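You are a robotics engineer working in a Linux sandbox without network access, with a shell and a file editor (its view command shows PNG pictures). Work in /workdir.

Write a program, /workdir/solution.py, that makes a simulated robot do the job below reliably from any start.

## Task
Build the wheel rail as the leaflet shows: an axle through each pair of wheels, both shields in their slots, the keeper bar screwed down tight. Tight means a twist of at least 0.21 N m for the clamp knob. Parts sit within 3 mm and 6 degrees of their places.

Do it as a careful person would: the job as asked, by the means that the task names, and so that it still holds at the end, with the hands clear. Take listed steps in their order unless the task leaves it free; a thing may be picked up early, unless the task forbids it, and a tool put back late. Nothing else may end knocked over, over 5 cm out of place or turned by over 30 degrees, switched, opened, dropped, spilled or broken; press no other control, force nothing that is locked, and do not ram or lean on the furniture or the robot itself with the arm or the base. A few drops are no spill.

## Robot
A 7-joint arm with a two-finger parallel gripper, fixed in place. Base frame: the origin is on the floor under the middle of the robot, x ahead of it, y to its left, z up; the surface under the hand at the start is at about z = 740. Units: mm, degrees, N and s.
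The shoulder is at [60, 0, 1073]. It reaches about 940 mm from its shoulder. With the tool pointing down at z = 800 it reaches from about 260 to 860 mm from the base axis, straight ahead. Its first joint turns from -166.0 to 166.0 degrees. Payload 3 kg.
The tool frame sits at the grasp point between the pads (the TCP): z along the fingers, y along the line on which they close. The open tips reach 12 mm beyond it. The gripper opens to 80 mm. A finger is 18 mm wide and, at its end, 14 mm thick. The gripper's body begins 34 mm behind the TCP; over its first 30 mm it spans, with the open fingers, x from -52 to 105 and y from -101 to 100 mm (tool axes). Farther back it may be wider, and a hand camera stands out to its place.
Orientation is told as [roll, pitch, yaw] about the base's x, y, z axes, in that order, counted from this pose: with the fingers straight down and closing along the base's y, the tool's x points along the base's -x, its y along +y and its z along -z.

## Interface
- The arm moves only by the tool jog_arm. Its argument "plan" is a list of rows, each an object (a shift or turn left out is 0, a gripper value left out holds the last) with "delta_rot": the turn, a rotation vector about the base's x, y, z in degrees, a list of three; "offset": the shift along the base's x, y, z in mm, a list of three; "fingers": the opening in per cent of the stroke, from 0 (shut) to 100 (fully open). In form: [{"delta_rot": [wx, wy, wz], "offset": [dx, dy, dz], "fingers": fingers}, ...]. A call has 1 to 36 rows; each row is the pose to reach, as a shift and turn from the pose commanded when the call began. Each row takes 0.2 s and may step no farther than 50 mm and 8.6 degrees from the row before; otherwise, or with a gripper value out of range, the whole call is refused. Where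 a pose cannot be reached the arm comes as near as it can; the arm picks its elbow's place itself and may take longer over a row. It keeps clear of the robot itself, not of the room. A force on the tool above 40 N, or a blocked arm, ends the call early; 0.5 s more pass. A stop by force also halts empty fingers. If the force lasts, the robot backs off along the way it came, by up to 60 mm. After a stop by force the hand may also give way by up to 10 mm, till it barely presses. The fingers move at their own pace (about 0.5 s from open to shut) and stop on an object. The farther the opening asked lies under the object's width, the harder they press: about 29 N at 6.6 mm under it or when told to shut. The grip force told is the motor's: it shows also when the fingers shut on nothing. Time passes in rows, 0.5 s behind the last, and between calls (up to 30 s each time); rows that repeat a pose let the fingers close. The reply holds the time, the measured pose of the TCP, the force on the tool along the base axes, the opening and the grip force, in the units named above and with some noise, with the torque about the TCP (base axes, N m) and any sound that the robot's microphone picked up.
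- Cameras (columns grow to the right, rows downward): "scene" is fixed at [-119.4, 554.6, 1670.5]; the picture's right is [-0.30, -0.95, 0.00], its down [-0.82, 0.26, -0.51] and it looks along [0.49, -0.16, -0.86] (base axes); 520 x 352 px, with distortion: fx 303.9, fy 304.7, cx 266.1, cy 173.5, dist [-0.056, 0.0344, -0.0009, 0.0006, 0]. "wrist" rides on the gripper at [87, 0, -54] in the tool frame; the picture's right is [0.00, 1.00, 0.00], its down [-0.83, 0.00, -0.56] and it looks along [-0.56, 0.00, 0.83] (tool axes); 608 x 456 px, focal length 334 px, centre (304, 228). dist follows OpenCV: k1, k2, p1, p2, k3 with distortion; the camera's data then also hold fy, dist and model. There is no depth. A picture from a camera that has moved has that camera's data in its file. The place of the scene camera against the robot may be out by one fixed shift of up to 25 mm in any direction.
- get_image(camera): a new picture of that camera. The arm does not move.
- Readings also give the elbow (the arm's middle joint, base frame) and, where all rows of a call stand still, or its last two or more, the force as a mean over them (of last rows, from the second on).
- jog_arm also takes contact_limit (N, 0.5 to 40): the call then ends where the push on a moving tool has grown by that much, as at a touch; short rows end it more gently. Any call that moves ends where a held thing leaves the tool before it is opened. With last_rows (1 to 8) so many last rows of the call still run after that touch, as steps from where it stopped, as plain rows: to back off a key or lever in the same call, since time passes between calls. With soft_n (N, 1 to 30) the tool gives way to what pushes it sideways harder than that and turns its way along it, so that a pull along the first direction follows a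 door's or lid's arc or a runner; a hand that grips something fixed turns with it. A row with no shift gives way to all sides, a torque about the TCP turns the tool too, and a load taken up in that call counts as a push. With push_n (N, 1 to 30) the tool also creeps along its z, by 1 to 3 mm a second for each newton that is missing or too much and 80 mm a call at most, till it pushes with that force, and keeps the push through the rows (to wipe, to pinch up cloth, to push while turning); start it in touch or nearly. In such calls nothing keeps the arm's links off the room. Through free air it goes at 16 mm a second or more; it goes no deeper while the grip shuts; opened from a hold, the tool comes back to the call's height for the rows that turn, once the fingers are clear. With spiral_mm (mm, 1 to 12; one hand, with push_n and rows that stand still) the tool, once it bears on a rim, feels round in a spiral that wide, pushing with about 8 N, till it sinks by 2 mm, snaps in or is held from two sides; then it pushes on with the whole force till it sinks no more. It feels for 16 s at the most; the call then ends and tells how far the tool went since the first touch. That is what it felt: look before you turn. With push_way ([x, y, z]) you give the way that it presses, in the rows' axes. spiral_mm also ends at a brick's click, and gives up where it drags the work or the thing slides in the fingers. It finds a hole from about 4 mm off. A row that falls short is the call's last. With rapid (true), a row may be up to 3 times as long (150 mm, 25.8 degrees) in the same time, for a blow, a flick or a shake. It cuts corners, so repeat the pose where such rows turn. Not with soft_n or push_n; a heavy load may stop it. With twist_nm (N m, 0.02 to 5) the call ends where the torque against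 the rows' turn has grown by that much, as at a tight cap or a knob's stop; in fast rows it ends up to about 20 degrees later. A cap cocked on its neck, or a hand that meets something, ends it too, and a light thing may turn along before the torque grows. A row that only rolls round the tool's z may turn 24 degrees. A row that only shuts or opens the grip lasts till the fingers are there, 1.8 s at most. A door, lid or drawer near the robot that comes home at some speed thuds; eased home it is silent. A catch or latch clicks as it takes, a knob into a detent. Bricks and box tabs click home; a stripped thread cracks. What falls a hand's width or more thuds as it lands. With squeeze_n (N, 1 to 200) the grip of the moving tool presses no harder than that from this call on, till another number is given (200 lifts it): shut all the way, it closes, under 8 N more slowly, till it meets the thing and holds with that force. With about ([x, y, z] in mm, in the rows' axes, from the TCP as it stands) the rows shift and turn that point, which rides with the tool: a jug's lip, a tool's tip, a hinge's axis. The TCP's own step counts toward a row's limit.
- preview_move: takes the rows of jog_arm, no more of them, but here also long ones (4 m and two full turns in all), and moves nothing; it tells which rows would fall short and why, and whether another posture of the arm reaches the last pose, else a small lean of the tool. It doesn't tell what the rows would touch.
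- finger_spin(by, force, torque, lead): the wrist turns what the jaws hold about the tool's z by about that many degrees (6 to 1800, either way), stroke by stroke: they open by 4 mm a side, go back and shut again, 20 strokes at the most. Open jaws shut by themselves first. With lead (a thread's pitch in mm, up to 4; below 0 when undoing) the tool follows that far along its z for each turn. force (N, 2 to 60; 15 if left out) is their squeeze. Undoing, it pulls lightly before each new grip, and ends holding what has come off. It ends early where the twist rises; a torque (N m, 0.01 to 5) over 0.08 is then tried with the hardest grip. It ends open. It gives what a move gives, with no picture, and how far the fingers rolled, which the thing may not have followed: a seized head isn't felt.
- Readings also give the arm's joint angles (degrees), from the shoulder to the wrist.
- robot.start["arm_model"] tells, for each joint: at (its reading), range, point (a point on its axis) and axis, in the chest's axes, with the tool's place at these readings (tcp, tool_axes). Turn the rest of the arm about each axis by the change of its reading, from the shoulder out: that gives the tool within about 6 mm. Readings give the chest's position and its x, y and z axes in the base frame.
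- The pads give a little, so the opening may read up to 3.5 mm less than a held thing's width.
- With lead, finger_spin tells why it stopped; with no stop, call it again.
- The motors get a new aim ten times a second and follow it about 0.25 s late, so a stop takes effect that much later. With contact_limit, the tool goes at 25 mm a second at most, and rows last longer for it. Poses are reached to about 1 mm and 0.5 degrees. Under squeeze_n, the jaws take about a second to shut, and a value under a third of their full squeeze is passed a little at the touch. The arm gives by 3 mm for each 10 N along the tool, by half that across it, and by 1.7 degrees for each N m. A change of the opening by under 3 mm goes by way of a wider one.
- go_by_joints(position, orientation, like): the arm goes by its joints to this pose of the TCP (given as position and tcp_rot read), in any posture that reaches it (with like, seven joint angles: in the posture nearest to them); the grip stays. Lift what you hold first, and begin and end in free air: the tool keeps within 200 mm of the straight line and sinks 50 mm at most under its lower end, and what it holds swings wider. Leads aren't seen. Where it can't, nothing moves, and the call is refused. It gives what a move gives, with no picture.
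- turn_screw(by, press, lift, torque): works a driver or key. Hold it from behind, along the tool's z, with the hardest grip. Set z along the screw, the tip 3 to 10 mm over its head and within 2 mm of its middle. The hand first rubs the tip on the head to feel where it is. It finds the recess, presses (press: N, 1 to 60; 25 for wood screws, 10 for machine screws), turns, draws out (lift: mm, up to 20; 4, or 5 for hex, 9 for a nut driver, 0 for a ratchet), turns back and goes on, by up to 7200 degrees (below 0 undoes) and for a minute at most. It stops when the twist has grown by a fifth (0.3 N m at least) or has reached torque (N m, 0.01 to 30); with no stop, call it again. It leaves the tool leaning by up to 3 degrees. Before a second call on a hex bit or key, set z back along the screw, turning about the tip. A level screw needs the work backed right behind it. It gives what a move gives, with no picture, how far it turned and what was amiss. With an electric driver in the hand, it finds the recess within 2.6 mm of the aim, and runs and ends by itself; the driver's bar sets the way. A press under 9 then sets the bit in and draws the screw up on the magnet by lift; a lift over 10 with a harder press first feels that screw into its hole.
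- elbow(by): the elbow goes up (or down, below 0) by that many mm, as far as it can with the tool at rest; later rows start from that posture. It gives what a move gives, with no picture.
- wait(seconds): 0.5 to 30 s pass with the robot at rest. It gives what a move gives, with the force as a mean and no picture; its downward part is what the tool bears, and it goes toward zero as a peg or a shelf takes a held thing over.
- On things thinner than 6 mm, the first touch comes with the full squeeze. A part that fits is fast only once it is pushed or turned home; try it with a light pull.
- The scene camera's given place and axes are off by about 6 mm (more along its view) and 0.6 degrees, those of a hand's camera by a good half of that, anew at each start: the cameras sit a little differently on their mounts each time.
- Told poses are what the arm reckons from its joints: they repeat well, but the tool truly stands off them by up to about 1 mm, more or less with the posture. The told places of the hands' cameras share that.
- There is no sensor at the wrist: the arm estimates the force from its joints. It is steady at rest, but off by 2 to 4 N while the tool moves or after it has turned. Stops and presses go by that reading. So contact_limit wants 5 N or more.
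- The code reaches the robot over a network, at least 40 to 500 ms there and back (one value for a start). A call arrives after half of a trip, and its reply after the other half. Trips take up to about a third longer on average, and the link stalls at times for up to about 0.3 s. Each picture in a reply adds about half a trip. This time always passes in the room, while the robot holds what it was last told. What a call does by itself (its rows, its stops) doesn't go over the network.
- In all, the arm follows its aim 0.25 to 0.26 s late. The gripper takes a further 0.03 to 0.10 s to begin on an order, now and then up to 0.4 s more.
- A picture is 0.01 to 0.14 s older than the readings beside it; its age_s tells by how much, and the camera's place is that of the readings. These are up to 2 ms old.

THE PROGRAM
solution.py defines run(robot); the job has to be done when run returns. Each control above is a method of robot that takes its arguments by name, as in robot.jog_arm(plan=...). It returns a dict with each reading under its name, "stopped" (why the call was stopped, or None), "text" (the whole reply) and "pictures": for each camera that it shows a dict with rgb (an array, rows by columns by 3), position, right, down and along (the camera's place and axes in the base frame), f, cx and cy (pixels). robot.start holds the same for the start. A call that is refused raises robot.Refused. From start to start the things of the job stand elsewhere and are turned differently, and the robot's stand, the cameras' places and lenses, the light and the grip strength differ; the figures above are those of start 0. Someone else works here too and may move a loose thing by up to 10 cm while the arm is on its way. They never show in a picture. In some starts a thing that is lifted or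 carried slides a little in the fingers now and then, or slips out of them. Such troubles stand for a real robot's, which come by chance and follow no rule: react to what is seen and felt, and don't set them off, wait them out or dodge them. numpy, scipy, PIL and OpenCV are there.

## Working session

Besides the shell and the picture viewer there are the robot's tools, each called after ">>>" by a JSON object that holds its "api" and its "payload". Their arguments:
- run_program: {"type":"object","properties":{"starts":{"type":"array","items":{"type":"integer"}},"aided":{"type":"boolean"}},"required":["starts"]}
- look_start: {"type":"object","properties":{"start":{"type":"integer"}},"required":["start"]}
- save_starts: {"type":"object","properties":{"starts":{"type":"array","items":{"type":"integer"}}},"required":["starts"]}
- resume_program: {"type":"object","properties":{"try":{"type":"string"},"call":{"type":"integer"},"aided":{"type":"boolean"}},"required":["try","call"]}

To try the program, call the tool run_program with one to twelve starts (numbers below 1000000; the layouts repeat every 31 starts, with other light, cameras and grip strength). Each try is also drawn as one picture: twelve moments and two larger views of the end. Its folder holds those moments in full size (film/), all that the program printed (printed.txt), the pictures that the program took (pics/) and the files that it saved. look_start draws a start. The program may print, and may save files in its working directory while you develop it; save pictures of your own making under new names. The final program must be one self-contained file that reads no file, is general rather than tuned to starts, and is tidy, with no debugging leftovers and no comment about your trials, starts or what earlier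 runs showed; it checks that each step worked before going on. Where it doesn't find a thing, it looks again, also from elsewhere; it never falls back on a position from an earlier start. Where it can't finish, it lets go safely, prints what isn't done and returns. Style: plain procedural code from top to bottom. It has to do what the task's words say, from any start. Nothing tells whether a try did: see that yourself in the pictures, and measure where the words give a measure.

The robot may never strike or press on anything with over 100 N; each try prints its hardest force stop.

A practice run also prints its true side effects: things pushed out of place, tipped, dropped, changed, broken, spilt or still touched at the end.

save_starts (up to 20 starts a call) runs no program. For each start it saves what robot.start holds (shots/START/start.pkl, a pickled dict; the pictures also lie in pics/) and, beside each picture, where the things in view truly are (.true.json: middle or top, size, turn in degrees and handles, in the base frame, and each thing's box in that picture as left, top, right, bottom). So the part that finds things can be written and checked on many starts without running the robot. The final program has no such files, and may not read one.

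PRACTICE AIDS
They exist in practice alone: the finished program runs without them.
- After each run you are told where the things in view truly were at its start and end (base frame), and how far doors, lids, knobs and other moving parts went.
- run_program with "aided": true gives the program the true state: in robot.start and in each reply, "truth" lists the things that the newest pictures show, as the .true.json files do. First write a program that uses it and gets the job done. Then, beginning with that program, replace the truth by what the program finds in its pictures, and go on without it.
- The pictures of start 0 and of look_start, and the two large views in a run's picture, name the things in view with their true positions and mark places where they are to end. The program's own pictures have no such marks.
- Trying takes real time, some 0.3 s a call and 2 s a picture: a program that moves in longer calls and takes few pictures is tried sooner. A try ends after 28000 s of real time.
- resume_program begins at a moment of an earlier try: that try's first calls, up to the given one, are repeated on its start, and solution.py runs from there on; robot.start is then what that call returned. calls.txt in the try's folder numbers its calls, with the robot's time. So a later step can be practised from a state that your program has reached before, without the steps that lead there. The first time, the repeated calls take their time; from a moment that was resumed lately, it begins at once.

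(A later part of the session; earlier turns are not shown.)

```bash
cd /workdir && cat src/c_motion.py src/d_find.py
```

```text
# ---------------------------------------------------------------- where the hand can be

DOWN = np.diag([-1.0, 1.0, -1.0, 1.0])
SHOULDER = np.array([60.0, 0.0, 1073.0])
UPPER_ARM, FOREARM = 326.6, 392.8
WRIST_RANGE = (-105, 195)
CARRY_Z = 882
BOARD_TOPS = {'frame': 12, 'wheel tray': 8, 'axle board': 8.3, 'shield tray': 5.2}


class Trouble(Exception):
    """A step did not go as it should."""


class Blocked(Trouble):
    """A part cannot be had for now."""


def tool_pose(radius, bearing, z, roll, lean_x, lean_y):
    """The tool's pose from its place, roll and lean, counted round the shoulder."""
    upright = pose(radius, 0, z, roll) @ DOWN
    return pose(*SHOULDER[:2], yaw=bearing) @ moved(upright, 0, (lean_x, lean_y, 0))


def tool_numbers(tool):
    """The reverse of tool_pose."""
    bearing = heading(tool[:3, 3] - SHOULDER)
    local = inv(pose(*SHOULDER[:2], yaw=bearing)) @ tool @ DOWN
    axis = np.cross(UP, local[:3, 2])
    lean = axis / (norm(axis) + 1e-12) * np.degrees(np.arctan2(norm(axis), local[2, 2]))
    middle = np.mean(WRIST_RANGE)
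    roll = middle + wrap(heading(turn(-lean) @ local[:3, 0]) - middle)
    return np.array([local[0, 3], bearing, local[2, 3], roll, lean[0], lean[1]])


def distance_out(place):
    return norm((place[:3, 3] - SHOULDER)[:2])


def within_reach(tool):
    """Whether the arm's length and its last two joints allow the pose, with the elbow up."""
    axis = tool[:3, 2]
    last_joint = tool[:3, 3] - 207 * axis - SHOULDER
    across = last_joint - last_joint @ axis * axis
    wrist = last_joint - 88 * across / norm(across)
    stretch, out = norm(wrist), norm(wrist[:2])
    if not (218 < stretch < 714 and norm(last_joint[:2]) > 230):
        return False
    at_wrist = np.degrees(np.arccos((FOREARM ** 2 + stretch ** 2 - UPPER_ARM ** 2) / (2 * FOREARM * stretch)))
    forearm = pose(yaw=heading(wrist), pitch=at_wrist + 12 - heading((out, wrist[2])))[:3, 0]
    bend = heading((forearm @ axis, forearm @ across / norm(across)))
    return bend > -25 and WRIST_RANGE[0] < tool_numbers(tool)[3] < WRIST_RANGE[1]


def held():
    return [thing for thing in THINGS if thing['on'] is TOOL]


def too_near(body, other, margin):
    for (shape, place), (other_shape, other_place) in ((body, other), (other, body)):
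        points = apply(inv(other_place) @ place, shape['edges'][:, 0])
        points = points[((points > other_shape['low'] - margin) & (points < other_shape['high'] + margin)).all(axis=1)]
        if len(points) and depth_outside(other_shape, points).min() < margin:
            return True
    return False


def bounds(body):
    shape, place = body
    corners = apply(place, grid(*zip(shape['low'], shape['high'])))
    return corners.min(axis=0), corners.max(axis=0)


def lowest_point(movers):
    return min(apply(place, shape['edges'][:, 0])[:, 2].min() for shape, place in movers)


def all_clear(movers, without, margin):
    """Whether the bodies keep the margin from all known things but those left out."""
    boxes = [bounds(mover) for mover in movers]
    for body in bodies(without=without):
        low, high = bounds(body)
        for mover, (mover_low, mover_high) in zip(movers, boxes):
            if (mover_low < high + margin).all() and (low < mover_high + margin).all():
                if too_near(mover, body, margin):
                    return False
    return True


def floor_under(place):
    """The height of the bench, or of the board on it, under the place."""
    spot = np.array([[*place[:2, 3], STATE['bench'] + 1]])
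    return STATE['bench'] + max([0] + [top for kind, top in BOARD_TOPS.items() if known(the(kind))
                                       and depth_outside(SHAPES[kind], apply(inv(where(the(kind))), spot)) < 0])


def over_bench(tool, margin=15):
    """Whether the hand and the wrist keep inside the bench's ends, where a wall may stand."""
    local = inv(STATE['bench middle']) @ tool
    hand = abs(apply(local, SHAPES['hand']['edges'][:, 0])[:, 0]).max()
    wrist = abs(apply(local, (0, 0, -230))[0]) + 115
    return max(hand, wrist) + margin < STATE['bench length'] / 2


def hand_fits(tool, opening, without=(), margin=0.3):
    hand = finger_bodies(tool, opening) + [(SHAPES['hand'], tool)]
    return (within_reach(tool) and over_bench(tool) and lowest_point(hand) > STATE['bench']
            and all_clear(hand, held() + list(without), margin))


# ---------------------------------------------------------------- moving

def note(reply):
    roll, pitch, yaw = reply['tcp_rot']
    TOOL['pose'] = pose(*reply['position'], yaw, pitch, roll) @ DOWN
    STATE['reply'], STATE['opening'] = reply, reply['opening']


def follow(path, openings=None, **options):
    """Runs through the poses, one a row. Returns False where a touch that was asked for ends it."""
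    openings = openings or [None] * len(path)
    for first in range(0, len(path), 36):
        rows = []
        for goal, opening in zip(path[first:first + 36], openings[first:]):
            rows.append({'offset': (goal - STATE['aim'])[:3, 3].tolist(),
                         'delta_rot': turn_between(STATE['aim'], goal).tolist()})
            if opening is not None:
                rows[-1]['fingers'] = min(100.0, opening / 0.8)
        note(STATE['robot'].jog_arm(plan=rows, **options))
        stopped = STATE['reply']['stopped']
        if stopped and 'left the tool' in stopped:
            note(STATE['robot'].wait(seconds=0.5))
            STATE['aim'] = TOOL['pose']
            if not held():
                return follow(path[first:], openings[first:], **options)
        reached = TOOL['pose']
        miss, miss_turn = (reached - goal)[:3, 3], turn_between(goal, reached)
        trace(len(rows), options, miss, miss_turn)  #DEV
        astray = norm(miss) > 6 or norm(miss_turn) > 4
        drift = 0 if 'contact_limit' in options else 0.3
        STATE['aim'] = reached if stopped or astray and drift else moved(goal, drift * miss, drift * miss_turn)
        for part in held():
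            if STATE['opening'] < part['width'] / 3:
                set_place(part, where(part), None)
                lose(part)
                raise Trouble(f"the {part['kind']} has slipped out of the fingers")
        if stopped or astray:
            if 'contact_limit' in options:
                return False
            STATE['mishaps'] += 1
            raise Blocked(f"a move fell short ({stopped or 'out of reach'})")
    return True


def line(start, goal, step):
    shift, rotation = (goal - start)[:3, 3], turn_between(start, goal)
    count = int(max(norm(shift) / step, norm(rotation) / 7.5)) + 1
    return [moved(start, shift * k / count, rotation * k / count) for k in range(1, count + 1)]


def move(goal, step=30):
    follow(line(STATE['aim'], goal, step) + [goal])


def feel(goal, force=7, step=4):
    """Goes slowly to the goal. Returns False where the tool meets something first."""
    return follow(line(STATE['aim'], goal, step), contact_limit=force)


def set_fingers(opening, **options):
    follow([STATE['aim']] * 2, [opening] * 2, **options)


def raised(tool, z=CARRY_Z):
    return moved(tool, UP * max(0, z - tool[2, 3]))


def straighten_arm():
    """Brings the elbow back over the arm where it has wandered aside."""
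    if abs(STATE['reply']['joint angles'][2]) > 40:
        move(raised(STATE['aim'], 950))
        reply, (_, bearing, _, roll, _, _) = STATE['reply'], tool_numbers(TOOL['pose'])
        note(STATE['robot'].go_by_joints(position=reply['position'], orientation=reply['tcp_rot'],
                                         like=[bearing, 0, 0, 130, 0, 40, -roll]))
        STATE['aim'] = TOOL['pose']
        log('straightened', reply['joint angles'], STATE['reply']['joint angles'])  #DEV


def travel(goal, opening=None):
    """Goes up, round the shoulder and down to the goal, drawing in to pass what stands in the way."""
    if not held() and STATE['reply']['grip_force'] > 5 and STATE['opening'] > 2:
        set_fingers(STATE['opening'] + 6)
    straighten_arm()
    start, end = raised(STATE['aim']), raised(goal)
    a, b = tool_numbers(start), tool_numbers(end)
    for drawn_in in (0, 60, 130, 220):
        count = 1
        while True:
            way = [tool_pose(*(a + (b - a) * t - [drawn_in * np.sin(np.pi * t), 0, 0, 0, 0, 0]))
                   for t in np.linspace(0, 1, count + 1)]
            longest = max(max(norm((q - p)[:3, 3]) / 45, norm(turn_between(p, q)) / 8) for p, q in zip(way, way[1:]))
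            if longest < 1 and count >= max(abs(b - a)[3] / 16, drawn_in / 20):
                break
            count = int(count * max(longest, 1)) + 1
        if all(hand_fits(step, 80, margin=10) for step in way[2:-2]):
            break
    path = line(STATE['aim'], start, 30) + way[1:] + line(end, goal, 30) + [goal]
    rising = len(line(STATE['aim'], start, 30))
    follow(path, [None] * rising + [None if held() else opening] * (len(path) - rising))


def approach(goal, opening):
    """Goes straight to a goal close by, else from above."""
    if norm((goal - STATE['aim'])[:3, 3]) < 45 and STATE['reply']['grip_force'] < 5:
        move(goal)
    else:
        travel(moved(goal, UP * 22), opening)
        if not feel(goal, 9):
            raise Trouble('the fingers met something on the way down')


def snap():
    picture = STATE['robot'].get_image(camera='wrist')['pictures']['wrist']
    tool = TOOL['pose'].copy()
    tool[:3, :3] = camera_axes(picture) @ STATE['told mount'][:3, :3].T
    keep(tool)  #DEV
    return make_view(picture, tool, STATE['opening'])


def camera_axes(picture):
    return Rotation.from_matrix(np.array([picture['right'], picture['down'], picture['along']]).T).as_matrix()


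def viewpoints(place, across, height):
    """The tool's poses for a picture of the place that the arm can take, those from straight above first."""
    bearing = heading(place[:3, 3] - SHOULDER)
    for aside, (pitch, back) in product((0, 20, -20, 35, -35), (
            (26, 0), (26, -60), (15, 50), (0, 120), (-15, 200), (26, 90), (35, -110), (0, 220), (-15, 300))):
        eye = pose(*place[:2, 3], STATE['bench'], bearing, roll=aside) @ pose(-back, 0, height, across, pitch) @ DOWN
        tool = eye @ pose(*-STATE['mount'][:3, 3])
        if hand_fits(tool, 80, margin=8):
            yield tool


def look_from(tool):
    if tool is None:
        raise Blocked('a place to look at is out of reach')
    travel(tool, 80)
    return snap()


def look_down_on(thing, height=255):
    """A picture from above, with a long thing's length across it."""
    place = where(thing)
    across = wrap(heading(place[:3, 0]) + 90 - heading(place[:3, 3] - SHOULDER), 180)
    return look_from(next(viewpoints(place, across * (thing['kind'] in ('frame', 'shield', 'keeper')), height), None))


def look_around(place):
    """Pictures of the place from three points that lie well out of line, and else as near to it as may be."""
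    def merit(tools):
        eyes = np.array([(tool @ STATE['mount'] - place)[:3, 3] * [1, 1, 0] for tool in tools])
        sides = eyes - np.roll(eyes, 1, axis=0)
        out_of_line = norm(np.cross(sides[0], sides[1])) / norm(sides, axis=1).max()
        return min(out_of_line, 105) - norm(eyes) / 6

    tools = list(viewpoints(place, 0, 270))
    tools = max(combinations(tools, 3), key=merit, default=tools)
    return [look_from(tool) for tool in sorted(tools, key=lambda tool: tool_numbers(tool)[1])]

# ---------------------------------------------------------------- finding everything

# Stops from which to look over the bench: distance, bearing and sideways lean.
SURVEYS = (((450, 0, 0), (630, -32, -12), (630, -12, 0), (630, 12, 0), (630, 34, 12)),
           ((640, 55, 8), (660, 28, 0), (560, 0, 0), (660, -25, 0), (560, -42, -10), (430, -40, -8), (430, 50, 8)))
OUT_OF_SIGHT = pose(z=5000)
YAW_SPANS = {'axle board': 360, 'shield tray': 360, 'knob': 1}
RACKS = {'wheel': ('wheel tray', [pose(*slot) for slot in WHEEL_SLOTS]),
         'axle': ('axle board', [pose(*slot, yaw=90) for slot in AXLE_SLOTS]),
         'shield': ('shield tray', [pose(*slot) for slot in SHIELD_SLOTS]),
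         'keeper': ('shield tray', [pose(0, 65, 5.2)]),
         'knob': ('shield tray', [pose(x, 55, 5.2) for x in (-140, 0, 140)])}
# Changes of pose that leave most of a part's outline where it was.
LOOK_ALIKES = {'knob': [pose(yaw=20), pose(yaw=-20)], 'axle': [pose(x) for x in (3, -3, 6, -6)],
               'shield': [pose(x) for x in (6, -6, 12, -12, 18, -18, 24, -24)]}
# How far a part may be from its seat, along the seat's axes, and yet be in it or on its way in.
PLAY = {'wheel': (4, 5, 4), 'axle': (60, 3, 3), 'shield': (3, 3, 3), 'keeper': (3, 3, 3), 'knob': (3, 3, 8)}


def begin(robot):
    THINGS.clear()
    note(robot.start)
    wrist, scene = (robot.start['pictures'][name] for name in ('wrist', 'scene'))
    eye = pose(*wrist['position'])
    eye[:3, :3] = camera_axes(wrist)
    mount = inv(TOOL['pose']) @ eye
    spot = np.add(scene['position'], np.multiply(scene['along'], (BENCH_Z - scene['position'][2]) / scene['along'][2]))
    STATE.update({'robot': robot, 'aim': TOOL['pose'], 'told mount': mount, 'mount': mount,
                  'bench': BENCH_Z, 'bench middle': pose(*spot), 'bench length': np.inf,
                  'bearing': heading(spot - SHOULDER), 'mishaps': 0})


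def survey(stops):
    views = []
    for radius, bearing, lean in stops:
        tool = tool_pose(radius, STATE['bearing'] + bearing, 1100, 0, lean, 20)
        if over_bench(tool):
            travel(tool, 80)
            views.append(snap())
            views[-1]['fingers'] += bodies(held())
    return views


def marks_of(thing):
    """The thing's own marks, and some on top of each part that it bears."""
    marks = list(SHAPES[thing['kind']]['marks'])
    for part in THINGS:
        if part['on'] is thing and not part['lost']:
            for colour, points in SHAPES[part['kind']]['marks']:
                top = points[points[:, 2] > points[:, 2].max() - 2]
                marks.append((colour, apply(part['pose'], top[::len(top) // 10 + 1]) - 3 * UP))
    return [(colour, np.c_[points[:, :2], 4 * np.round(points[:, 2] / 4)]) for colour, points in marks]


def locate(thing, views):
    """Looks for a lost thing in the views, where it was last seen and wherever its colours show."""
    kind = thing['kind']
    alike = tuple(BOARD_TOPS) if kind == 'leaflet' else ('leaflet', kind)
    yaws = STATE['bearing'] - 180 + np.arange(0, YAW_SPANS.get(kind, 180), 3)
    height = -SHAPES[kind]['low'][2]
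    guesses, fits = [thing['pose']], []
    for score, place in likely_places(marks_of(thing), views, bodies(things(*alike)), STATE['bench'] + height, yaws):
        if score > 0.5:
            if kind in GRIPS:
                place[2, 3] = floor_under(place) + height
            guesses.append(place)
    thing['lost'] = False
    for thing['pose'] in guesses:
        share = fit(thing, views, level(8, 30 if kind == 'knob' else 4))
        colour = colour_share(thing, views)
        if share > 0.3 and colour > 0.5:
            fits.append((share + colour, thing['pose']))
        log('locate', kind, share, colour, where(thing))  #DEV
    thing.update({'lost': not fits, 'least share': 0.3})
    thing['pose'] = max(fits, key=lambda result: result[0], default=(0, guesses[0]))[1]


def righted(kind, place):
    """Of the poses in which a part fills the same room, the most upright one."""
    up = place[2, :3]
    if kind == 'wheel':
        return place @ pose(pitch=heading(up[[2, 0]]))
    if kind == 'axle':
        return place @ pose(roll=-heading(up[[2, 1]]))
    return place @ pose(roll=180) if kind == 'shield' and up[2] < 0 else place


def any_way(kind, shift):
    """The spread for a part that may lie in any way: so much at each of its ends."""
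    half = (SHAPES[kind]['high'] - SHAPES[kind]['low']) / 2
    return np.r_[[shift] * 3, np.degrees(shift / np.sqrt(half @ half - half ** 2)).clip(0, 15)]


def free_slots(part):
    """The slots of the part's rack that no other part takes up, the nearest first."""
    rack, slots = RACKS[part['kind']]
    others = [inv(where(the(rack))) @ where(other) for other in things(part['kind'])
              if other is not part and known(other)]
    slots = [slot for slot in slots if all(norm((other - slot)[:3, 3]) > 25 for other in others)]
    return sorted(slots, key=lambda slot: distance_out(where(the(rack)) @ slot))


def can_rest(part):
    """Whether the part, where it is taken to be, neither floats nor sticks in something."""
    body = bodies([part])
    gap = lowest_point(body) - STATE['bench']
    return gap > -3 and all_clear(body, [part], -2.5) and (gap < 4 or not all_clear(body, [part], 4))


def sits_in(part, seat, play=3.0):
    """Whether the part's ends and top are within the play of where the seat would have them."""
    size = SHAPES[part['kind']]['high'] * [part['kind'] != 'knob', 0, 1]
    points = grid(both(size[0]), 0, (0, size[2]))
    return any((abs(apply(inv(way) @ where(part), points) - points) < play).all() for way in ways_round(seat))


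def locate_fallen(part, views, seats):
    """Looks for a part that may lie in any way, or in one of the seats. Returns whether two views show it."""
    kind, last = part['kind'], where(part)
    part['lost'] = True
    guesses = [place for score, place in likely_poses(kind, views) if score > 0.35]
    if kind == 'knob':
        middles = [pose(*apply(place, (0, 0, 14))) for place in guesses[:1]]
        guesses += [middle @ pose(roll=roll) @ pose(z=-14) for middle in middles for roll in (0, 180)]
        guesses = [place @ pose(yaw=yaw) for place in guesses for yaw in (0, 20, 40)]
    guesses += [pose(*place[:2, 3], floor_under(place) - SHAPES[kind]['low'][2], heading(place[:3, 0]))
                for place in guesses[:2]]
    part.update({'lost': False, 'on': None})
    fits = []
    for part['pose'] in guesses + seats + [last]:
        for spread in (any_way(kind, 5), (20, 0.1, 0.1, 0.01, 0.01, 0.01), any_way(kind, 2)):
            share = fit(part, views, spread, part['pose'][:3, :3])
        part['pose'] = righted(kind, part['pose'])
        score = share * np.sqrt(colour_share(part, views))
        shown = sorted(len(visible_edges(part, view)[0]) for view in views)[-2]
        seated = any(sits_in(part, seat, PLAY[kind]) for seat in seats)
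        if score > 0.45 and shown > 15 and (seated or can_rest(part)):
            fits.append((score, part['pose']))
        log('fallen', kind, share, colour_share(part, views), shown, seated or can_rest(part), part['pose'])  #DEV
    part.update({'pose': max(fits, key=lambda result: result[0], default=(0, last))[1], 'lost': not fits})
    return known(part)


def seek_near(part, place, seats):
    """Looks round the place for a lost part. Returns the views."""
    rack = the(RACKS[part['kind']][0])
    views = look_around(place)
    for board in filter(known, things(*BOARD_TOPS)):
        if sum(len(visible_edges(board, view)[0]) for view in views) > 500:
            measure(board, views, level(5, 2))
    slots = free_slots(part)
    seats = seats + [where(rack) @ slot for slot in slots]
    if len(views) > 1 and locate_fallen(part, views, seats) and norm((where(part) - place)[:2, 3]) > 60:
        views += look_around(where(part))
        locate_fallen(part, views, seats)
    for slot in slots:
        if known(part) and sits_in(part, where(rack) @ slot, (12, 3, 3)):
            along = (inv(where(rack) @ slot) @ where(part))[0, 3]
            part.update({'on': rack, 'pose': slot @ pose(x=along), 'fallen': False})
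    return views


def seek(part, seats):
    """Looks for a part that has fallen or been moved: round its last place, then all over the bench.
    Returns the views that show it."""
    kind, views, tried = part['kind'], [], []
    lose(part)
    for stops in ((), (), SURVEYS[0], (), (), SURVEYS[1], (), (), ()):
        views += survey(stops)
        for score, place in likely_poses(kind, views, tried) if views else [(1, where(part))]:
            if score > 0.25 and 200 < distance_out(place) < 920:
                tried.append(place)
                close = seek_near(part, place, seats)
                if known(part):
                    log('sought', kind, part['fallen'], where(part))  #DEV
                    return close
                views += close
                break
    raise Blocked(f'the {kind} is nowhere to be seen')


def find(needed, views=()):
    """Finds lost things that stand upright, looking from more and more places till the needed ones are known."""
    views, standing = list(views), [thing for thing in THINGS if not thing['on'] and not thing['fallen']]
    for stops in SURVEYS[bool(views):] + ((),):
        for thing in standing:
            if thing['lost'] and views:
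                locate(thing, views)
        missing = [thing['kind'] for thing in needed if not known(thing)]
        if not missing:
            return views
        for thing in standing:
            thing['lost'] |= not views
        views += survey(stops)
    raise Trouble(f'the {missing[0]} is nowhere to be seen')


def map_bench(views):
    """Notes the bench's ends, and bare spots on it, each with the room round it."""
    wood = np.uint8(plan_map(views, [uncovered(view, []) for view in views], 'wood', BENCH_Z) > 0.45)
    cells = grid(CELL_XS, CELL_YS, 0).reshape(*wood.shape, 3)
    top = cells[cv2.morphologyEx(wood, cv2.MORPH_OPEN, np.ones((9, 9))) > 0]
    middle, (length, width), yaw = cv2.minAreaRect(np.float32(top[:, :2]))
    STATE['bench middle'] = pose(*middle, yaw=yaw + 90 * (width > length))
    STATE['bench length'] = max(length, width)
    room = CELL * cv2.distanceTransform(wood, cv2.DIST_L2, 3)
    spots = [(room[i, j], pose(*cells[i, j])) for i, j in 7 * np.argwhere(room[::7, ::7] > 42)]
    STATE['bare spots'] = [(room, spot) for room, spot in spots
                           if 380 < distance_out(spot) < 780 and over_bench(spot @ DOWN, 70)]
    log('bench', STATE['bench middle'], STATE['bench length'], len(STATE['bare spots']))  #DEV


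def place_camera(views):
    """Measures the camera's place on the hand by the open fingers' dark pads, which stay put in all views."""
    views = [dict(view, tool=np.eye(4), fingers=[]) for view in views]
    pads, axes = {'kind': 'open pads', 'pose': np.eye(4), 'on': None}, STATE['mount'][:3, :3]
    steps = [norm(cv2.morphologyEx(view['tones'], cv2.MORPH_GRADIENT, np.ones((3, 3))), axis=2) for view in views]
    steady = np.log(np.percentile(steps, 25, axis=0) + 5)
    light = np.log(np.median([view['rgb'].mean(axis=2) for view in views], axis=0) + 8)
    shifts = grid(np.arange(-13, 13, 0.5), np.arange(-13, 13, 0.5), np.arange(-18, 18)) @ axes.T

    def mean_at(image, points):
        return np.mean([map_coordinates(image, project(views[0], shifts + point)[0].T[::-1], order=0, mode='nearest')
                        for point in points], axis=0)

    metal, rubber = (grid(8.8, np.outer(SIDES, ys).ravel(), (-5, -1, 3, 8)) for ys in ((50.3, 53), (45.5, 48.3)))
    scores = mean_at(steady, visible_edges(pads, views[0])[0][::2]) + mean_at(light, metal) - mean_at(light, rubber)
    pads['pose'] = pose(*shifts[scores.argmax()])
    log('blobs', inv(STATE['told mount']) @ inv(pads['pose']) @ STATE['mount'])  #DEV
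    for spread in (1.5, 0.8):
        share = fit(pads, views, np.array([0.5, 0.5, 1, 0.001, 0.001, 0.4]) * spread, axes)
        STATE['mount'], pads['pose'] = inv(pads['pose']) @ STATE['mount'], np.eye(4)
        log('pads', share, inv(STATE['told mount']) @ STATE['mount'])  #DEV
    if share < 0.25:
        raise Trouble('the camera does not show the fingers')


def aim_camera():
    """Measures the frame from several sides, and with it how the camera is turned on the hand."""
    frame = the('frame')
    views = [look_down_on(frame, 275)]
    fit(frame, views, level(8, 2))
    for x, y, z, yaw, pitch in ((-70, -20, 135, 25, 0), (90, -30, 120, 90, -15), (60, 0, 135, 180, 0)):
        tool = where(frame) @ pose(x, y, z, yaw, pitch) @ DOWN
        if hand_fits(tool, 80, margin=5):
            travel(tool)
            views.append(snap())
    for scale in (1, 0.4):
        share = fit(frame, views, level(3 * scale, scale, 2 * scale, 0.03),
                    mount_spread=np.array([0.2, 0.2, 0.2, 1, 1, 1]) * scale)
        log('calibrate', share, where(frame), inv(STATE['told mount']) @ STATE['mount'])  #DEV
    if share < 0.35:
        raise Trouble('the frame does not show where it was seen')
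    STATE['bench'] = where(frame)[2, 3]


def find_everything():
    for kind in ('frame', 'wheel tray', 'axle board', 'shield tray', 'leaflet', 'keeper', 'knob', 'knob'):
        add_thing(kind, OUT_OF_SIGHT)
    for kind in ('wheel', 'axle', 'shield'):
        for slot in RACKS[kind][1]:
            add_thing(kind, slot, the(RACKS[kind][0]))
    views = survey(SURVEYS[0])
    balance_colours(views)
    place_camera(views)
    map_bench(views)
    views = find(things(*BOARD_TOPS), views)
    aim_camera()
    for thing in THINGS:
        if known(thing) and not thing['on'] and thing['kind'] != 'frame':
            thing['pose'][2, 3] += STATE['bench'] - BENCH_Z
            loose = thing['kind'] in GRIPS
            share = fit(thing, views, level(8, 30 if thing['kind'] == 'knob' else 2, 7 if loose else 0.01))
            log(thing['kind'], share, where(thing))  #DEV


def look_alikes(thing):
    return [thing['pose'] @ change for change in [pose()] + LOOK_ALIKES.get(thing['kind'], [])]


def measure(thing, views, spread):
    """Measures the thing anew; where it doesn't show, it counts as lost."""
    before = where(thing)
    share = best_fit(thing, look_alikes(thing), views, spread, before[:3, :3])
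    log('measure', thing['kind'], share, colour_share(thing, views), inv(before) @ where(thing))  #DEV
    if share < thing['least share'] or colour_share(thing, views) < 0.3:
        set_place(thing, before, thing['on'])
        lose(thing)
        raise Trouble(f"the {thing['kind']} is not where it should be")
    thing['least share'] = np.clip(0.62 * share, 0.3, 0.45) if thing['kind'] in BOARD_TOPS else 0.3
```

```bash
cd /workdir && cat src/e_work.py
```

```text
# ---------------------------------------------------------------- taking and setting down

LEANS = (0, 10, -10, 18, -18, 25, -25, 32, -32)
ROCKS = (0, 2, -2, 4, -4, 8, -8, 13, -13, 19, -19)
KNOB_GRIP_Z = 22
# For each part: the width between the fingers, the tool's pose on it, and how unwelcome that grip is.
# From RELAY on, the part cannot be built in with the grip, only stood up within easy reach;
# from LAY on, it can only be laid down there.
RELAY, LAY = 1000, 2000
GRIPS = {
    'wheel': [(20, pose(z=21), 0)]
    + [(55.5, pose(yaw=90, pitch=lean) @ pose(z=3), RELAY + 2 * abs(lean)) for lean in LEANS + (-40, 55)]
    + [(55.5, pose(yaw=90, pitch=lean) @ pose(z=3), LAY) for lean in (90, -90, 72, -72)],
    'axle': [(7.3, pose(x, pitch=lean), (RELAY + abs(x)) * bool(x or lean))
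             for lean in LEANS[:5] for x in (0, 14, -14)],
    'shield': [(3.5, pose(z=20), 0), (3.5, pose(z=27), 100)],
    'keeper': [(16, pose(z=35), 0), (16, pose(z=42), 200)],
    'knob': [(25, pose(z=17, pitch=lean) @ pose(z=KNOB_GRIP_Z - 17), 0) for lean in LEANS]
    + [(25, pose(side * short, 0, KNOB_GRIP_Z, pitch=side * 36), short) for short in (8, 13) for side in SIDES]
    + [(25, pose(z=17, pitch=55) @ pose(z=5), RELAY), (25, pose(z=17, pitch=145) @ pose(z=5), LAY)],
}
# How the hand may swing with a grip, and how unwelcome that is: about a round part's axis, or so that
# the part rocks into line.
SWINGS = {
    'wheel': [(pose(pitch=spin), 0) for spin in (8, -8, *range(0, 360, 15))],
    'axle': [(pose(roll=lean), 0) for lean in LEANS],
    'shield': [(pose(roll=rock), 10 * abs(rock)) for rock in ROCKS[:5]],
    'keeper': [(pose(z=25, roll=rock) @ pose(z=-25), 10 * abs(rock)) for rock in ROCKS],
    'knob': [(pose(z=17 + abs(rock) / 9, yaw=yaw, roll=rock) @ pose(z=-17), 10 * np.hypot(yaw, rock))
             for rock in (0, 7, -7, 13, -13, 19, -19) for yaw in (0, 15, -15)],
}


def ways_round(place, step=180):
    return [place @ pose(yaw=yaw) for yaw in range(0, 360, step)]


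def lean_of(tool):
    return tilt(tool @ DOWN)


def best_grip(part, lying, most=np.inf):
    """The handiest grip on the part, as it lies, that the arm reaches and the hand has room for; else None."""
    kind, choices = part['kind'], []
    ways = ways_round(lying, 60 if kind == 'knob' else 180)
    for (width, on_part, dislike), (swing, effort), way in product(GRIPS[kind], SWINGS[kind], ways):
        tool = way @ swing @ on_part @ DOWN
        if dislike < most and lean_of(tool) < 53:
            roll = wrap(heading(-tool[:3, 0]) - heading(tool[:3, 3] - SHOULDER) - 50)
            choices.append((dislike + effort + lean_of(tool) + abs(roll) / 50, width, tool, way @ swing))
    floor = floor_under(lying)
    for cost, width, tool, place in sorted(choices, key=lambda choice: choice[0]):
        for room in (14, 7) if within_reach(tool) else ():
            lift = max(0, floor + 0.8 - lowest_point(finger_bodies(tool, width + room)))
            low = moved(tool, UP * lift)
            above = low @ pose(z=-42 if width > 50 else -22)
            if lift < 10 and all(hand_fits(step, width + room, [part])
                                 for step in [low, above] + line(above, raised(above), 40)):
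                return {'tool': low, 'above': above, 'place': place, 'width': width, 'opening': width + room,
                        'final': cost < RELAY and not (kind == 'axle' and part['fallen'])}
    return None


def plan_grip(part):
    grip = best_grip(part, where(part))
    if grip is None:
        raise Blocked(f"the hand cannot get at the {part['kind']}")
    return grip


def measure_lying(part, views):
    """Measures a part that is to be taken, and first the rack that it lies in."""
    spread = {'knob': (8, 8, 8, 1, 1, 12), 'keeper': (8, 8, 6, 2, 2, 1.5)}.get(part['kind'], level(4, 2, 0.3))
    if part['on']:
        measure(part['on'], views, level(6, 2))
    elif len(views) == 1:
        spread = level(8, spread[5], 6 * (part['kind'] == 'keeper') + 0.01)
    measure(part, views, any_way(part['kind'], 4) if part['fallen'] else spread)


def take(part, views):
    """Measures the part and grips it. Returns whether the grip will do to build it in."""
    kind = part['kind']
    if kind in ('shield', 'keeper', 'knob'):
        views = views + [look_down_on(part)]
        measure_lying(part, views)
    grip = plan_grip(part)
    travel(raised(grip['above']), 80 if kind == 'axle' else grip['opening'])
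    measure_lying(part, views + [snap()])
    grip = plan_grip(part)
    if norm(turn_between(STATE['aim'], grip['above'])) > 7:
        travel(raised(grip['above']))
    path = line(STATE['aim'], grip['above'], 30) + [grip['above']]
    follow(path, [grip['opening']] * len(path))
    if not feel(grip['tool'], 9) and height_over(grip['tool']) > 2:
        move(grip['above'])
        lose(part)
        raise Trouble(f'the fingers met something on the way to the {kind}')
    off = apply(inv(TOOL['pose']), grip['tool'][:3, 3])
    if grip['width'] > 50:
        set_fingers(0, squeeze_n=7)
    set_fingers(0, squeeze_n=200)
    log('gripped', kind, STATE['opening'], off, tool_numbers(grip['tool']), grip['final'])  #DEV
    if abs(STATE['opening'] - grip['width']) > 2:
        set_fingers(grip['opening'])
        lose(part)
        raise Trouble(f'the fingers did not get the {kind}')
    part.update({'on': TOOL, 'pose': pose(off[0], 0, off[2]) @ inv(grip['tool']) @ grip['place'],
                 'width': STATE['opening'], 'fallen': False})
    if kind == 'axle':
        best_fit(part, look_alikes(part), [snap()], (2, 0.6, 0.3, 0.001, 0.3, 0.3), TOOL['pose'][:3, :3])
        log('axle at', part['pose'])  #DEV
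    move(moved(STATE['aim'], UP * 20), 10)
    return grip['final']


def holding(part, place):
    """The tool's pose with which the held part is at that place."""
    return place @ inv(part['pose'])


def best_way_round(part, place, roll):
    """Of the two equal poses at a place, the one that suits the wrist best; None if there is no room."""
    if not all_clear([(SHAPES[part['kind']], place)], [thing for thing in THINGS if not thing['fallen']], 0):
        return None
    places = [p for p in ways_round(place) if hand_fits(moved(holding(part, p), UP * 4), part['width'] + 5)]
    return min(places, key=lambda p: abs(tool_numbers(holding(part, p))[3] - roll), default=None)


def measure_held(part, view):
    """Measures how the part sits in the fingers, where it may have slid."""
    spread = {'wheel': (0.1, 0.5, 3, 0.3, 6, 0.3) if part['width'] > 50 else (6, 0.5, 4, 0.3, 0.001, 0.3),
              'axle': (0.1, 0.5, 1.5, 0.001, 2, 0.3), 'keeper': (0.01, 0.5, 3, 0.1, 3, 0.2),
              'knob': (0.05, 0.3, 2, 0.1, 0.1, 0.5)}[part['kind']]
    axes = where(part if part['kind'] == 'knob' else TOOL)[:3, :3]
    gripped = part['pose']
    slid = [moved(gripped, -slide * TOOL['pose'][2, :3]) for slide in (0, 3, 6, 9, 12)]
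    share = best_fit(part, slid, [view], spread, axes)
    log('held', part['kind'], share, (part['pose'] - gripped)[:3, 3], turn_between(gripped, part['pose']))  #DEV
    if share < 0.25:
        part['pose'] = gripped
    return share >= 0.25


def bring_over(part, support, seat, roll=90):
    """Carries the part over a seat, measures it and the support, and returns the tool's goal."""
    place = best_way_round(part, where(support) @ seat, roll)
    if place is None:
        raise Trouble(f"the hand has no room to put the {part['kind']} in")
    seat = inv(where(support)) @ place
    travel(raised(holding(part, place)))
    view = snap()
    if part['kind'] != 'shield' and not measure_held(part, view) and support is the('frame'):
        raise Trouble(f"the {part['kind']} sits askew in the fingers")
    measure(support, [view], level(5, 2))
    return holding(part, where(support) @ seat)


def height_over(goal):
    return (TOOL['pose'] - goal)[2, 3]


def feel_for_rim(goal, rim):
    """Rests the held shield beside its slots, which levels it in the fingers, and returns the
    height over the goal at which it does rest there."""
    beside = goal @ pose(y=5 * np.sign((goal - where(the('frame')))[:3, 3] @ goal[:3, 1]))
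    move(moved(beside, UP * (rim + 14)))
    if feel(moved(beside, UP * (rim - 12)), step=2):
        raise Trouble('the shield does not meet the posts')
    log('rim', height_over(goal) - rim)  #DEV
    rim = height_over(goal)
    move(moved(beside, UP * (rim + 3)))
    return rim


def lower_into(goal, rim, depth, stir=0.0):
    """Lowers the held part to the tool's goal, through an opening whose rim it meets so far above that.
    Where it stops short, it circles under a light push, ever wider. Returns whether it got in so deep."""
    move(moved(goal, UP * (rim + 3)))
    log('entry', inv(goal) @ TOOL['pose'])  #DEV
    for radius in (stir, 1.2, 2, 3):
        if radius:
            top = min(height_over(goal) + 1.5, rim)
            follow([moved(goal, radius * min(1, 0.4 + 1.3 * t, 6 - 6 * t) * turn(UP * 1800 * t)[:, 0]
                          + UP * (top - 3.8 * t)) for t in np.linspace(0, 1, 31)], contact_limit=14)
        feel(moved(goal, -UP), step=2 if rim < 25 else 3)
        log('lowered', radius, height_over(goal))  #DEV
        if height_over(goal) < max(rim - depth, 1.5):
            return True
    return False


def let_go(part, on, room=5):
    set_place(part, where(part), on)
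    follow([raised(STATE['aim'], TOOL['pose'][2, 3])] * 3, [None, None, part['width'] + room])


def set_in_rack(part):
    """Puts the held part into the nearest free slot of its rack. Returns whether one took it."""
    kind, roll = part['kind'], tool_numbers(TOOL['pose'])[3]
    rack = the(RACKS[kind][0])
    for slot in free_slots(part):
        place = best_way_round(part, where(rack) @ slot, roll)
        if place is not None and lean_of(holding(part, place)) < 38:
            goal = bring_over(part, rack, slot, roll)
            rim = feel_for_rim(goal, 16) if kind == 'shield' else 9 if kind == 'wheel' else 5
            if lower_into(goal, rim, {'wheel': 6, 'shield': 12}.get(kind, 2), 1.8 * (kind == 'shield')):
                let_go(part, rack, 10)
                part['pose'] = slot
                return True
    return False


def resting_places(part):
    """Places on the bench for the held part: standing, or else lying where it can be had to be stood up."""
    shape, roll = SHAPES[part['kind']], tool_numbers(TOOL['pose'])[3]
    spots = sorted(STATE['bare spots'], key=lambda spot: norm((spot[1] - TOOL['pose'])[:2, 3]) / 20 - min(spot[0], 90))
    for lie, (_, spot) in product((pose(), pose(roll=90), pose(pitch=90)), spots[:40]):
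        for yaw in range(0, 360, 20):
            place = spot @ pose(z=STATE['bench'] - lowest_point([(shape, lie)]), yaw=yaw) @ lie
            place = best_way_round(part, place, roll)
            if place is not None and lean_of(holding(part, place)) < 60 and all_clear([(shape, place)], [part], 25):
                if tilt(lie) == 0 or best_grip(part, place, LAY):
                    yield place
                break


def set_on_bench(part):
    """Sets the held part on a bare spot of the bench. Returns whether there was one."""
    place = next(resting_places(part), None)
    if place is None:
        return False
    travel(raised(holding(part, place)))
    measure_held(part, snap())
    move(moved(holding(part, place), UP * 30))
    feel(moved(holding(part, place), -UP * 4))
    let_go(part, None, 10)
    lose(part)
    return True


def set_down(part):
    if not (set_in_rack(part) or part['kind'] != 'shield' and set_on_bench(part)):
        raise Trouble(f"there is no place to set the {part['kind']} down")


# ---------------------------------------------------------------- wheels, shields and keeper

def leave_in_frame(part, room=5):
    part['placed'] = True
    let_go(part, the('frame'), room)


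def put_wheel(wheel, seat):
    if not lower_into(bring_over(wheel, the('frame'), seat @ pose(z=1.5)), 33, 24):
        raise Trouble('the wheel does not go into its cradle')
    leave_in_frame(wheel)


def put_shield(shield, seat):
    """The ribs stop the fingers, so the shield slides the last bit by itself."""
    goal = bring_over(shield, the('frame'), seat @ pose(z=8.5))
    if not lower_into(goal, feel_for_rim(goal, 19.9), 17, stir=1.8):
        raise Trouble('the shield does not go into its slots')
    leave_in_frame(shield)


def put_keeper(keeper, seat):
    """The wheels stop the fingers, so the keeper slides the last bit by itself."""
    if not lower_into(bring_over(keeper, the('frame'), seat @ pose(z=8)), 7.3, 4, stir=1.5):
        raise Trouble('the keeper does not go over the studs')
    leave_in_frame(keeper, 3.5)


def check_seated(part, seat):
    """Looks whether the part sits in its seat; if not, it is to be taken again."""
    kind = part['kind']
    if kind == 'wheel' and norm((STATE['aim'] - where(part))[:2, 3]) < 10:
        move(raised(STATE['aim']))
        view = snap()
    else:
        view = look_down_on(the('frame'), 275)
    part['pose'] = seat
    measure(the('frame'), [view], level(5, 2))
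    measure(part, [view], level(4, 2, 4) if kind == 'wheel' else (2, 2, 4, 0.5, 1, 0.5))
    if not sits_in(part, where(the('frame')) @ seat, PLAY[kind]):
        lose(part)
        raise Trouble(f'the {kind} is not in its seat')
    part['pose'] = seat


# ---------------------------------------------------------------- axles

NUDGES = ((0, 0), (0, -1), (1.2, 0), (-1.2, 0), (0, 1), (2.4, -0.5), (-2.4, -0.5), (0, -2), (0, 2))
RIB_STOP = 50


def plan_axle(axle, seat):
    """Where the axle starts, in the frame's axes: from either side, its tail lifted if need be."""
    frame = where(the('frame'))
    for lift, home in product((0, 3, 5), ways_round(seat)):
        start = home @ pose(x=34, pitch=-lift) @ pose(x=46)
        place = best_way_round(axle, frame @ start, 0)
        if place is not None and all_clear([(SHAPES['axle'], place)], things('frame', 'wheel', 'axle'), 1):
            return inv(frame) @ place, lift
    raise Trouble('there is no room beside the frame to push the axle in')


def axle_home(axle, seat):
    """The axle's seat, with its x towards the side that the axle comes from."""
    return max(ways_round(where(the('frame')) @ seat), key=lambda home: (inv(home) @ where(axle))[0, 3])


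def slide_axle(axle, home, lift=0):
    """Slides the held axle in till the fingers are at the rib, shifting it a little where it catches.
    Returns whether it went in."""
    start = STATE['aim']
    flat = moved(start, 0, home[:3, 1] * lift)
    on_axle = apply(flat, axle['pose'][:3, 3] * [0, 1, 1])
    end = moved(flat, apply(home, (RIB_STOP, 0, 0)) - on_axle)
    for aside, up in NUDGES:
        nudge = home[:3, 1] * aside + UP * up
        if lift:
            feel(moved(start, nudge - home[:3, 0] * 12), 12)
        feel(moved(end, nudge), 12)
        short = (TOOL['pose'] - end)[:3, 3] @ home[:3, 0]
        log('axle in', aside, up, short)  #DEV
        if short < 3:
            return True
        move(start if lift else moved(end, home[:3, 0] * (short + 5)), 5)
    return False


def put_axle(axle, seat):
    gripped, (start, lift) = axle['pose'], plan_axle(axle, seat)
    goal = bring_over(axle, the('frame'), start, 0)
    if not sits_in(axle, TOOL['pose'] @ gripped, 2):
        raise Trouble('the axle has slid in the fingers')
    move(moved(goal, UP * 13))
    feel(goal)
    if not slide_axle(axle, axle_home(axle, seat), lift):
        move(goal, 5)
        raise Trouble('the axle does not go into the first wheel')
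    leave_in_frame(axle, 8)


def push_axle_home(axle, seat):
    """Takes the axle by its tail to lead it through the second wheel, then pushes on its end."""
    home = axle_home(axle, seat)
    facing = min(ways_round(home), key=lambda way: abs(tool_numbers(way @ DOWN)[3] - tool_numbers(STATE['aim'])[3]))

    def at(distance, up=0):
        return moved(facing @ DOWN, home[:3, 0] * distance + UP * up)

    def out(place):
        return (inv(home) @ place)[0, 3]

    tail = out(where(axle)) + 46
    approach(at(max(tail - 14, RIB_STOP)), 15)
    if tail > 70:
        set_fingers(0)
        if abs(STATE['opening'] - axle['width']) > 2:
            lose(axle)
            raise Trouble("the fingers did not get the axle's tail")
        axle['on'], axle['pose'] = TOOL, inv(at(tail - 14)) @ home @ pose(x=tail - 46)
        if not slide_axle(axle, home):
            axle['placed'] = False
            move(at(113), 5)
            raise Trouble('the axle does not go into the second wheel')
        let_go(axle, the('frame'), 8)
    move(at(out(where(axle)) + 60))
    set_fingers(0)
    feel(at(54.8, 2), 15)
    short = out(TOOL['pose']) - 54.8
    log('axle home', short)  #DEV
    set_place(axle, home @ pose(x=short), the('frame'))
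    move(at(59 + short, 2))
    if short > 1.5:
        raise Trouble('the axle does not go home')


# ---------------------------------------------------------------- knobs

THREAD_PITCH = 1.0
THREAD_LENGTH = 6.1


def put_knob(knob, seat):
    goal = bring_over(knob, the('frame'), seat @ pose(z=THREAD_LENGTH, yaw=30), 120)
    if not lower_into(moved(goal, -UP * THREAD_LENGTH), 5.2 + THREAD_LENGTH, 2.7):
        raise Trouble('the knob does not go onto its stud')
    place = STATE['aim'] @ knob['pose']
    follow([holding(knob, place @ pose(yaw=-angle)) for angle in np.linspace(7.5, 60, 8)])
    knob['strokes'] = 1
    leave_in_frame(knob, 12)


def tighten_knob(knob, seat):
    """Turns the knob home in sixths of a turn, as wider strokes would meet the keeper's leg.
    It is tight when it stands against the full grip, so that its lobes force the jaws apart."""
    tools = [place @ DOWN for place in ways_round(where(the('frame')) @ seat @ pose(z=KNOB_GRIP_Z, yaw=30))]
    start = min(tools, key=lambda tool: abs(tool_numbers(tool)[3] - 120))

    def at(*angles):
        gap = max(0, THREAD_LENGTH - THREAD_PITCH * knob['strokes'] / 6)
        return [moved(start, UP * gap, -UP * angle) for angle in angles]

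    new_grip, openings = (60, 60, 40, 20, 0, 0, 0), [None] + [37] * 5 + [0]
    approach(at(60)[0], 37)
    if 'FAST' in globals(): return  #DEV
    while knob['strokes'] + 3 <= 6 * (THREAD_LENGTH - 0.8) / THREAD_PITCH:
        knob['strokes'] += 3
        follow(3 * at(*new_grip, 20, 40, 60), 3 * (openings + [0] * 3))
        log('spun', knob['strokes'], STATE['opening'])  #DEV
        if abs(STATE['opening'] - knob['width']) > 1.2:
            break
    tight = False
    while not tight and knob['strokes'] < 70 and STATE['opening'] > 20:
        knob['strokes'] += 1
        follow(at(*new_grip), openings)
        for angle in (20, 40, 60):
            before = STATE['opening']
            follow(at(angle - 13, angle - 6, angle))
            log('turned', knob['strokes'], angle, STATE['opening'], STATE['reply']['torque'][2])  #DEV
            tight = STATE['opening'] > max(before + 0.4, knob['width'] + 1.2)
            if tight:
                break
    let_go(knob, the('frame'), 12)
    log('released', STATE['reply']['torque'][2])  #DEV
    knob['pose'] = seat
    view = look_down_on(knob, 200)
    measure(the('frame'), [view], level(5, 2))
    measure(knob, [view], level(1.5, 12, 7))
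    if not tight:
        knob.update({'strokes': 40, 'placed': (knob['pose'] - seat)[2, 3] < THREAD_LENGTH - 1})
        raise Trouble('the knob does not get tight')


# ---------------------------------------------------------------- the job

STEPS = ([('wheel', pose(x, y, 43.3), put_wheel, check_seated) for x in STATIONS for y in (19.8, -19.8)]
         + [('axle', pose(x, 0, 44.4, yaw=-90), put_axle, push_axle_home) for x in STATIONS]
         + [('shield', pose(0, y, 35), put_shield, check_seated) for y in (50.55, -50.55)]
         + [('keeper', pose(z=28.7), put_keeper, check_seated)]
         + [('knob', pose(x, 0, 33.2), put_knob, tighten_knob) for x in both(STUD_X)])


def do_step(robot, kind, seat, put, finish):
    """Builds one part in, going on after any trouble from the state that it left. Returns whether it is in."""
    frame, rack = the('frame'), the(RACKS[kind][0])
    parts = 2 * sorted((thing for thing in things(kind) if not thing['placed']),
                       key=lambda thing: (not known(thing), distance_out(where(thing))))
    for attempt in range(12):
        part = parts[0]
        try:
            find([frame, rack])
            if held() and (kind in ('axle', 'shield') or attempt % 2 == 0):
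                set_down(part)
            views = seek(part, [where(frame) @ seat]) if part['lost'] or part['fallen'] else []
            if views and sits_in(part, where(frame) @ seat, PLAY[kind]):
                set_place(part, where(part), frame)
                part.update({'placed': True, 'fallen': False})
            if not part['placed']:
                if not held() and not take(part, views):
                    set_down(part)
                    continue
                put(part, seat)
            finish(part, seat)
            return True
        except (Trouble, robot.Refused) as trouble:
            print(f'Trouble: {trouble}.')
            log('TROUBLE', trouble, TOOL['pose'], STATE['opening']); snap()  #DEV
            if isinstance(trouble, Blocked) and not held() and not part['placed']:
                parts.remove(part)
            if not parts or STATE['mishaps'] > 5:
                break
    return False


def clear_hand(robot):
    """Sets down what the hand may hold, and lifts it clear of the work."""
    for part in held():
        try:
            set_down(part)
        except (Trouble, robot.Refused):
            set_place(part, where(part), None)
            feel(moved(STATE['aim'], UP * (STATE['bench'] - STATE['aim'][2, 3])))
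            set_fingers(part['width'] + 10)
    move(raised(STATE['aim'], 960))


def run(robot):
    done = 0
    try:
        if 'RESUME' in globals(): done = resume(robot)  #DEV
        begin(robot)
        find_everything()
        while done < len(STEPS) and do_step(robot, *STEPS[done]):
            done += 1
            log('==== DONE', done, STEPS[done - 1][0])  #DEV
        clear_hand(robot)
    except (Trouble, robot.Refused) as trouble:
        print(f'Trouble: {trouble}.')
    missing = [step[0] for step in STEPS[done:]]
    print('Not built in: ' + ', '.join(missing) if missing else 'The wheel rail is built.')
```

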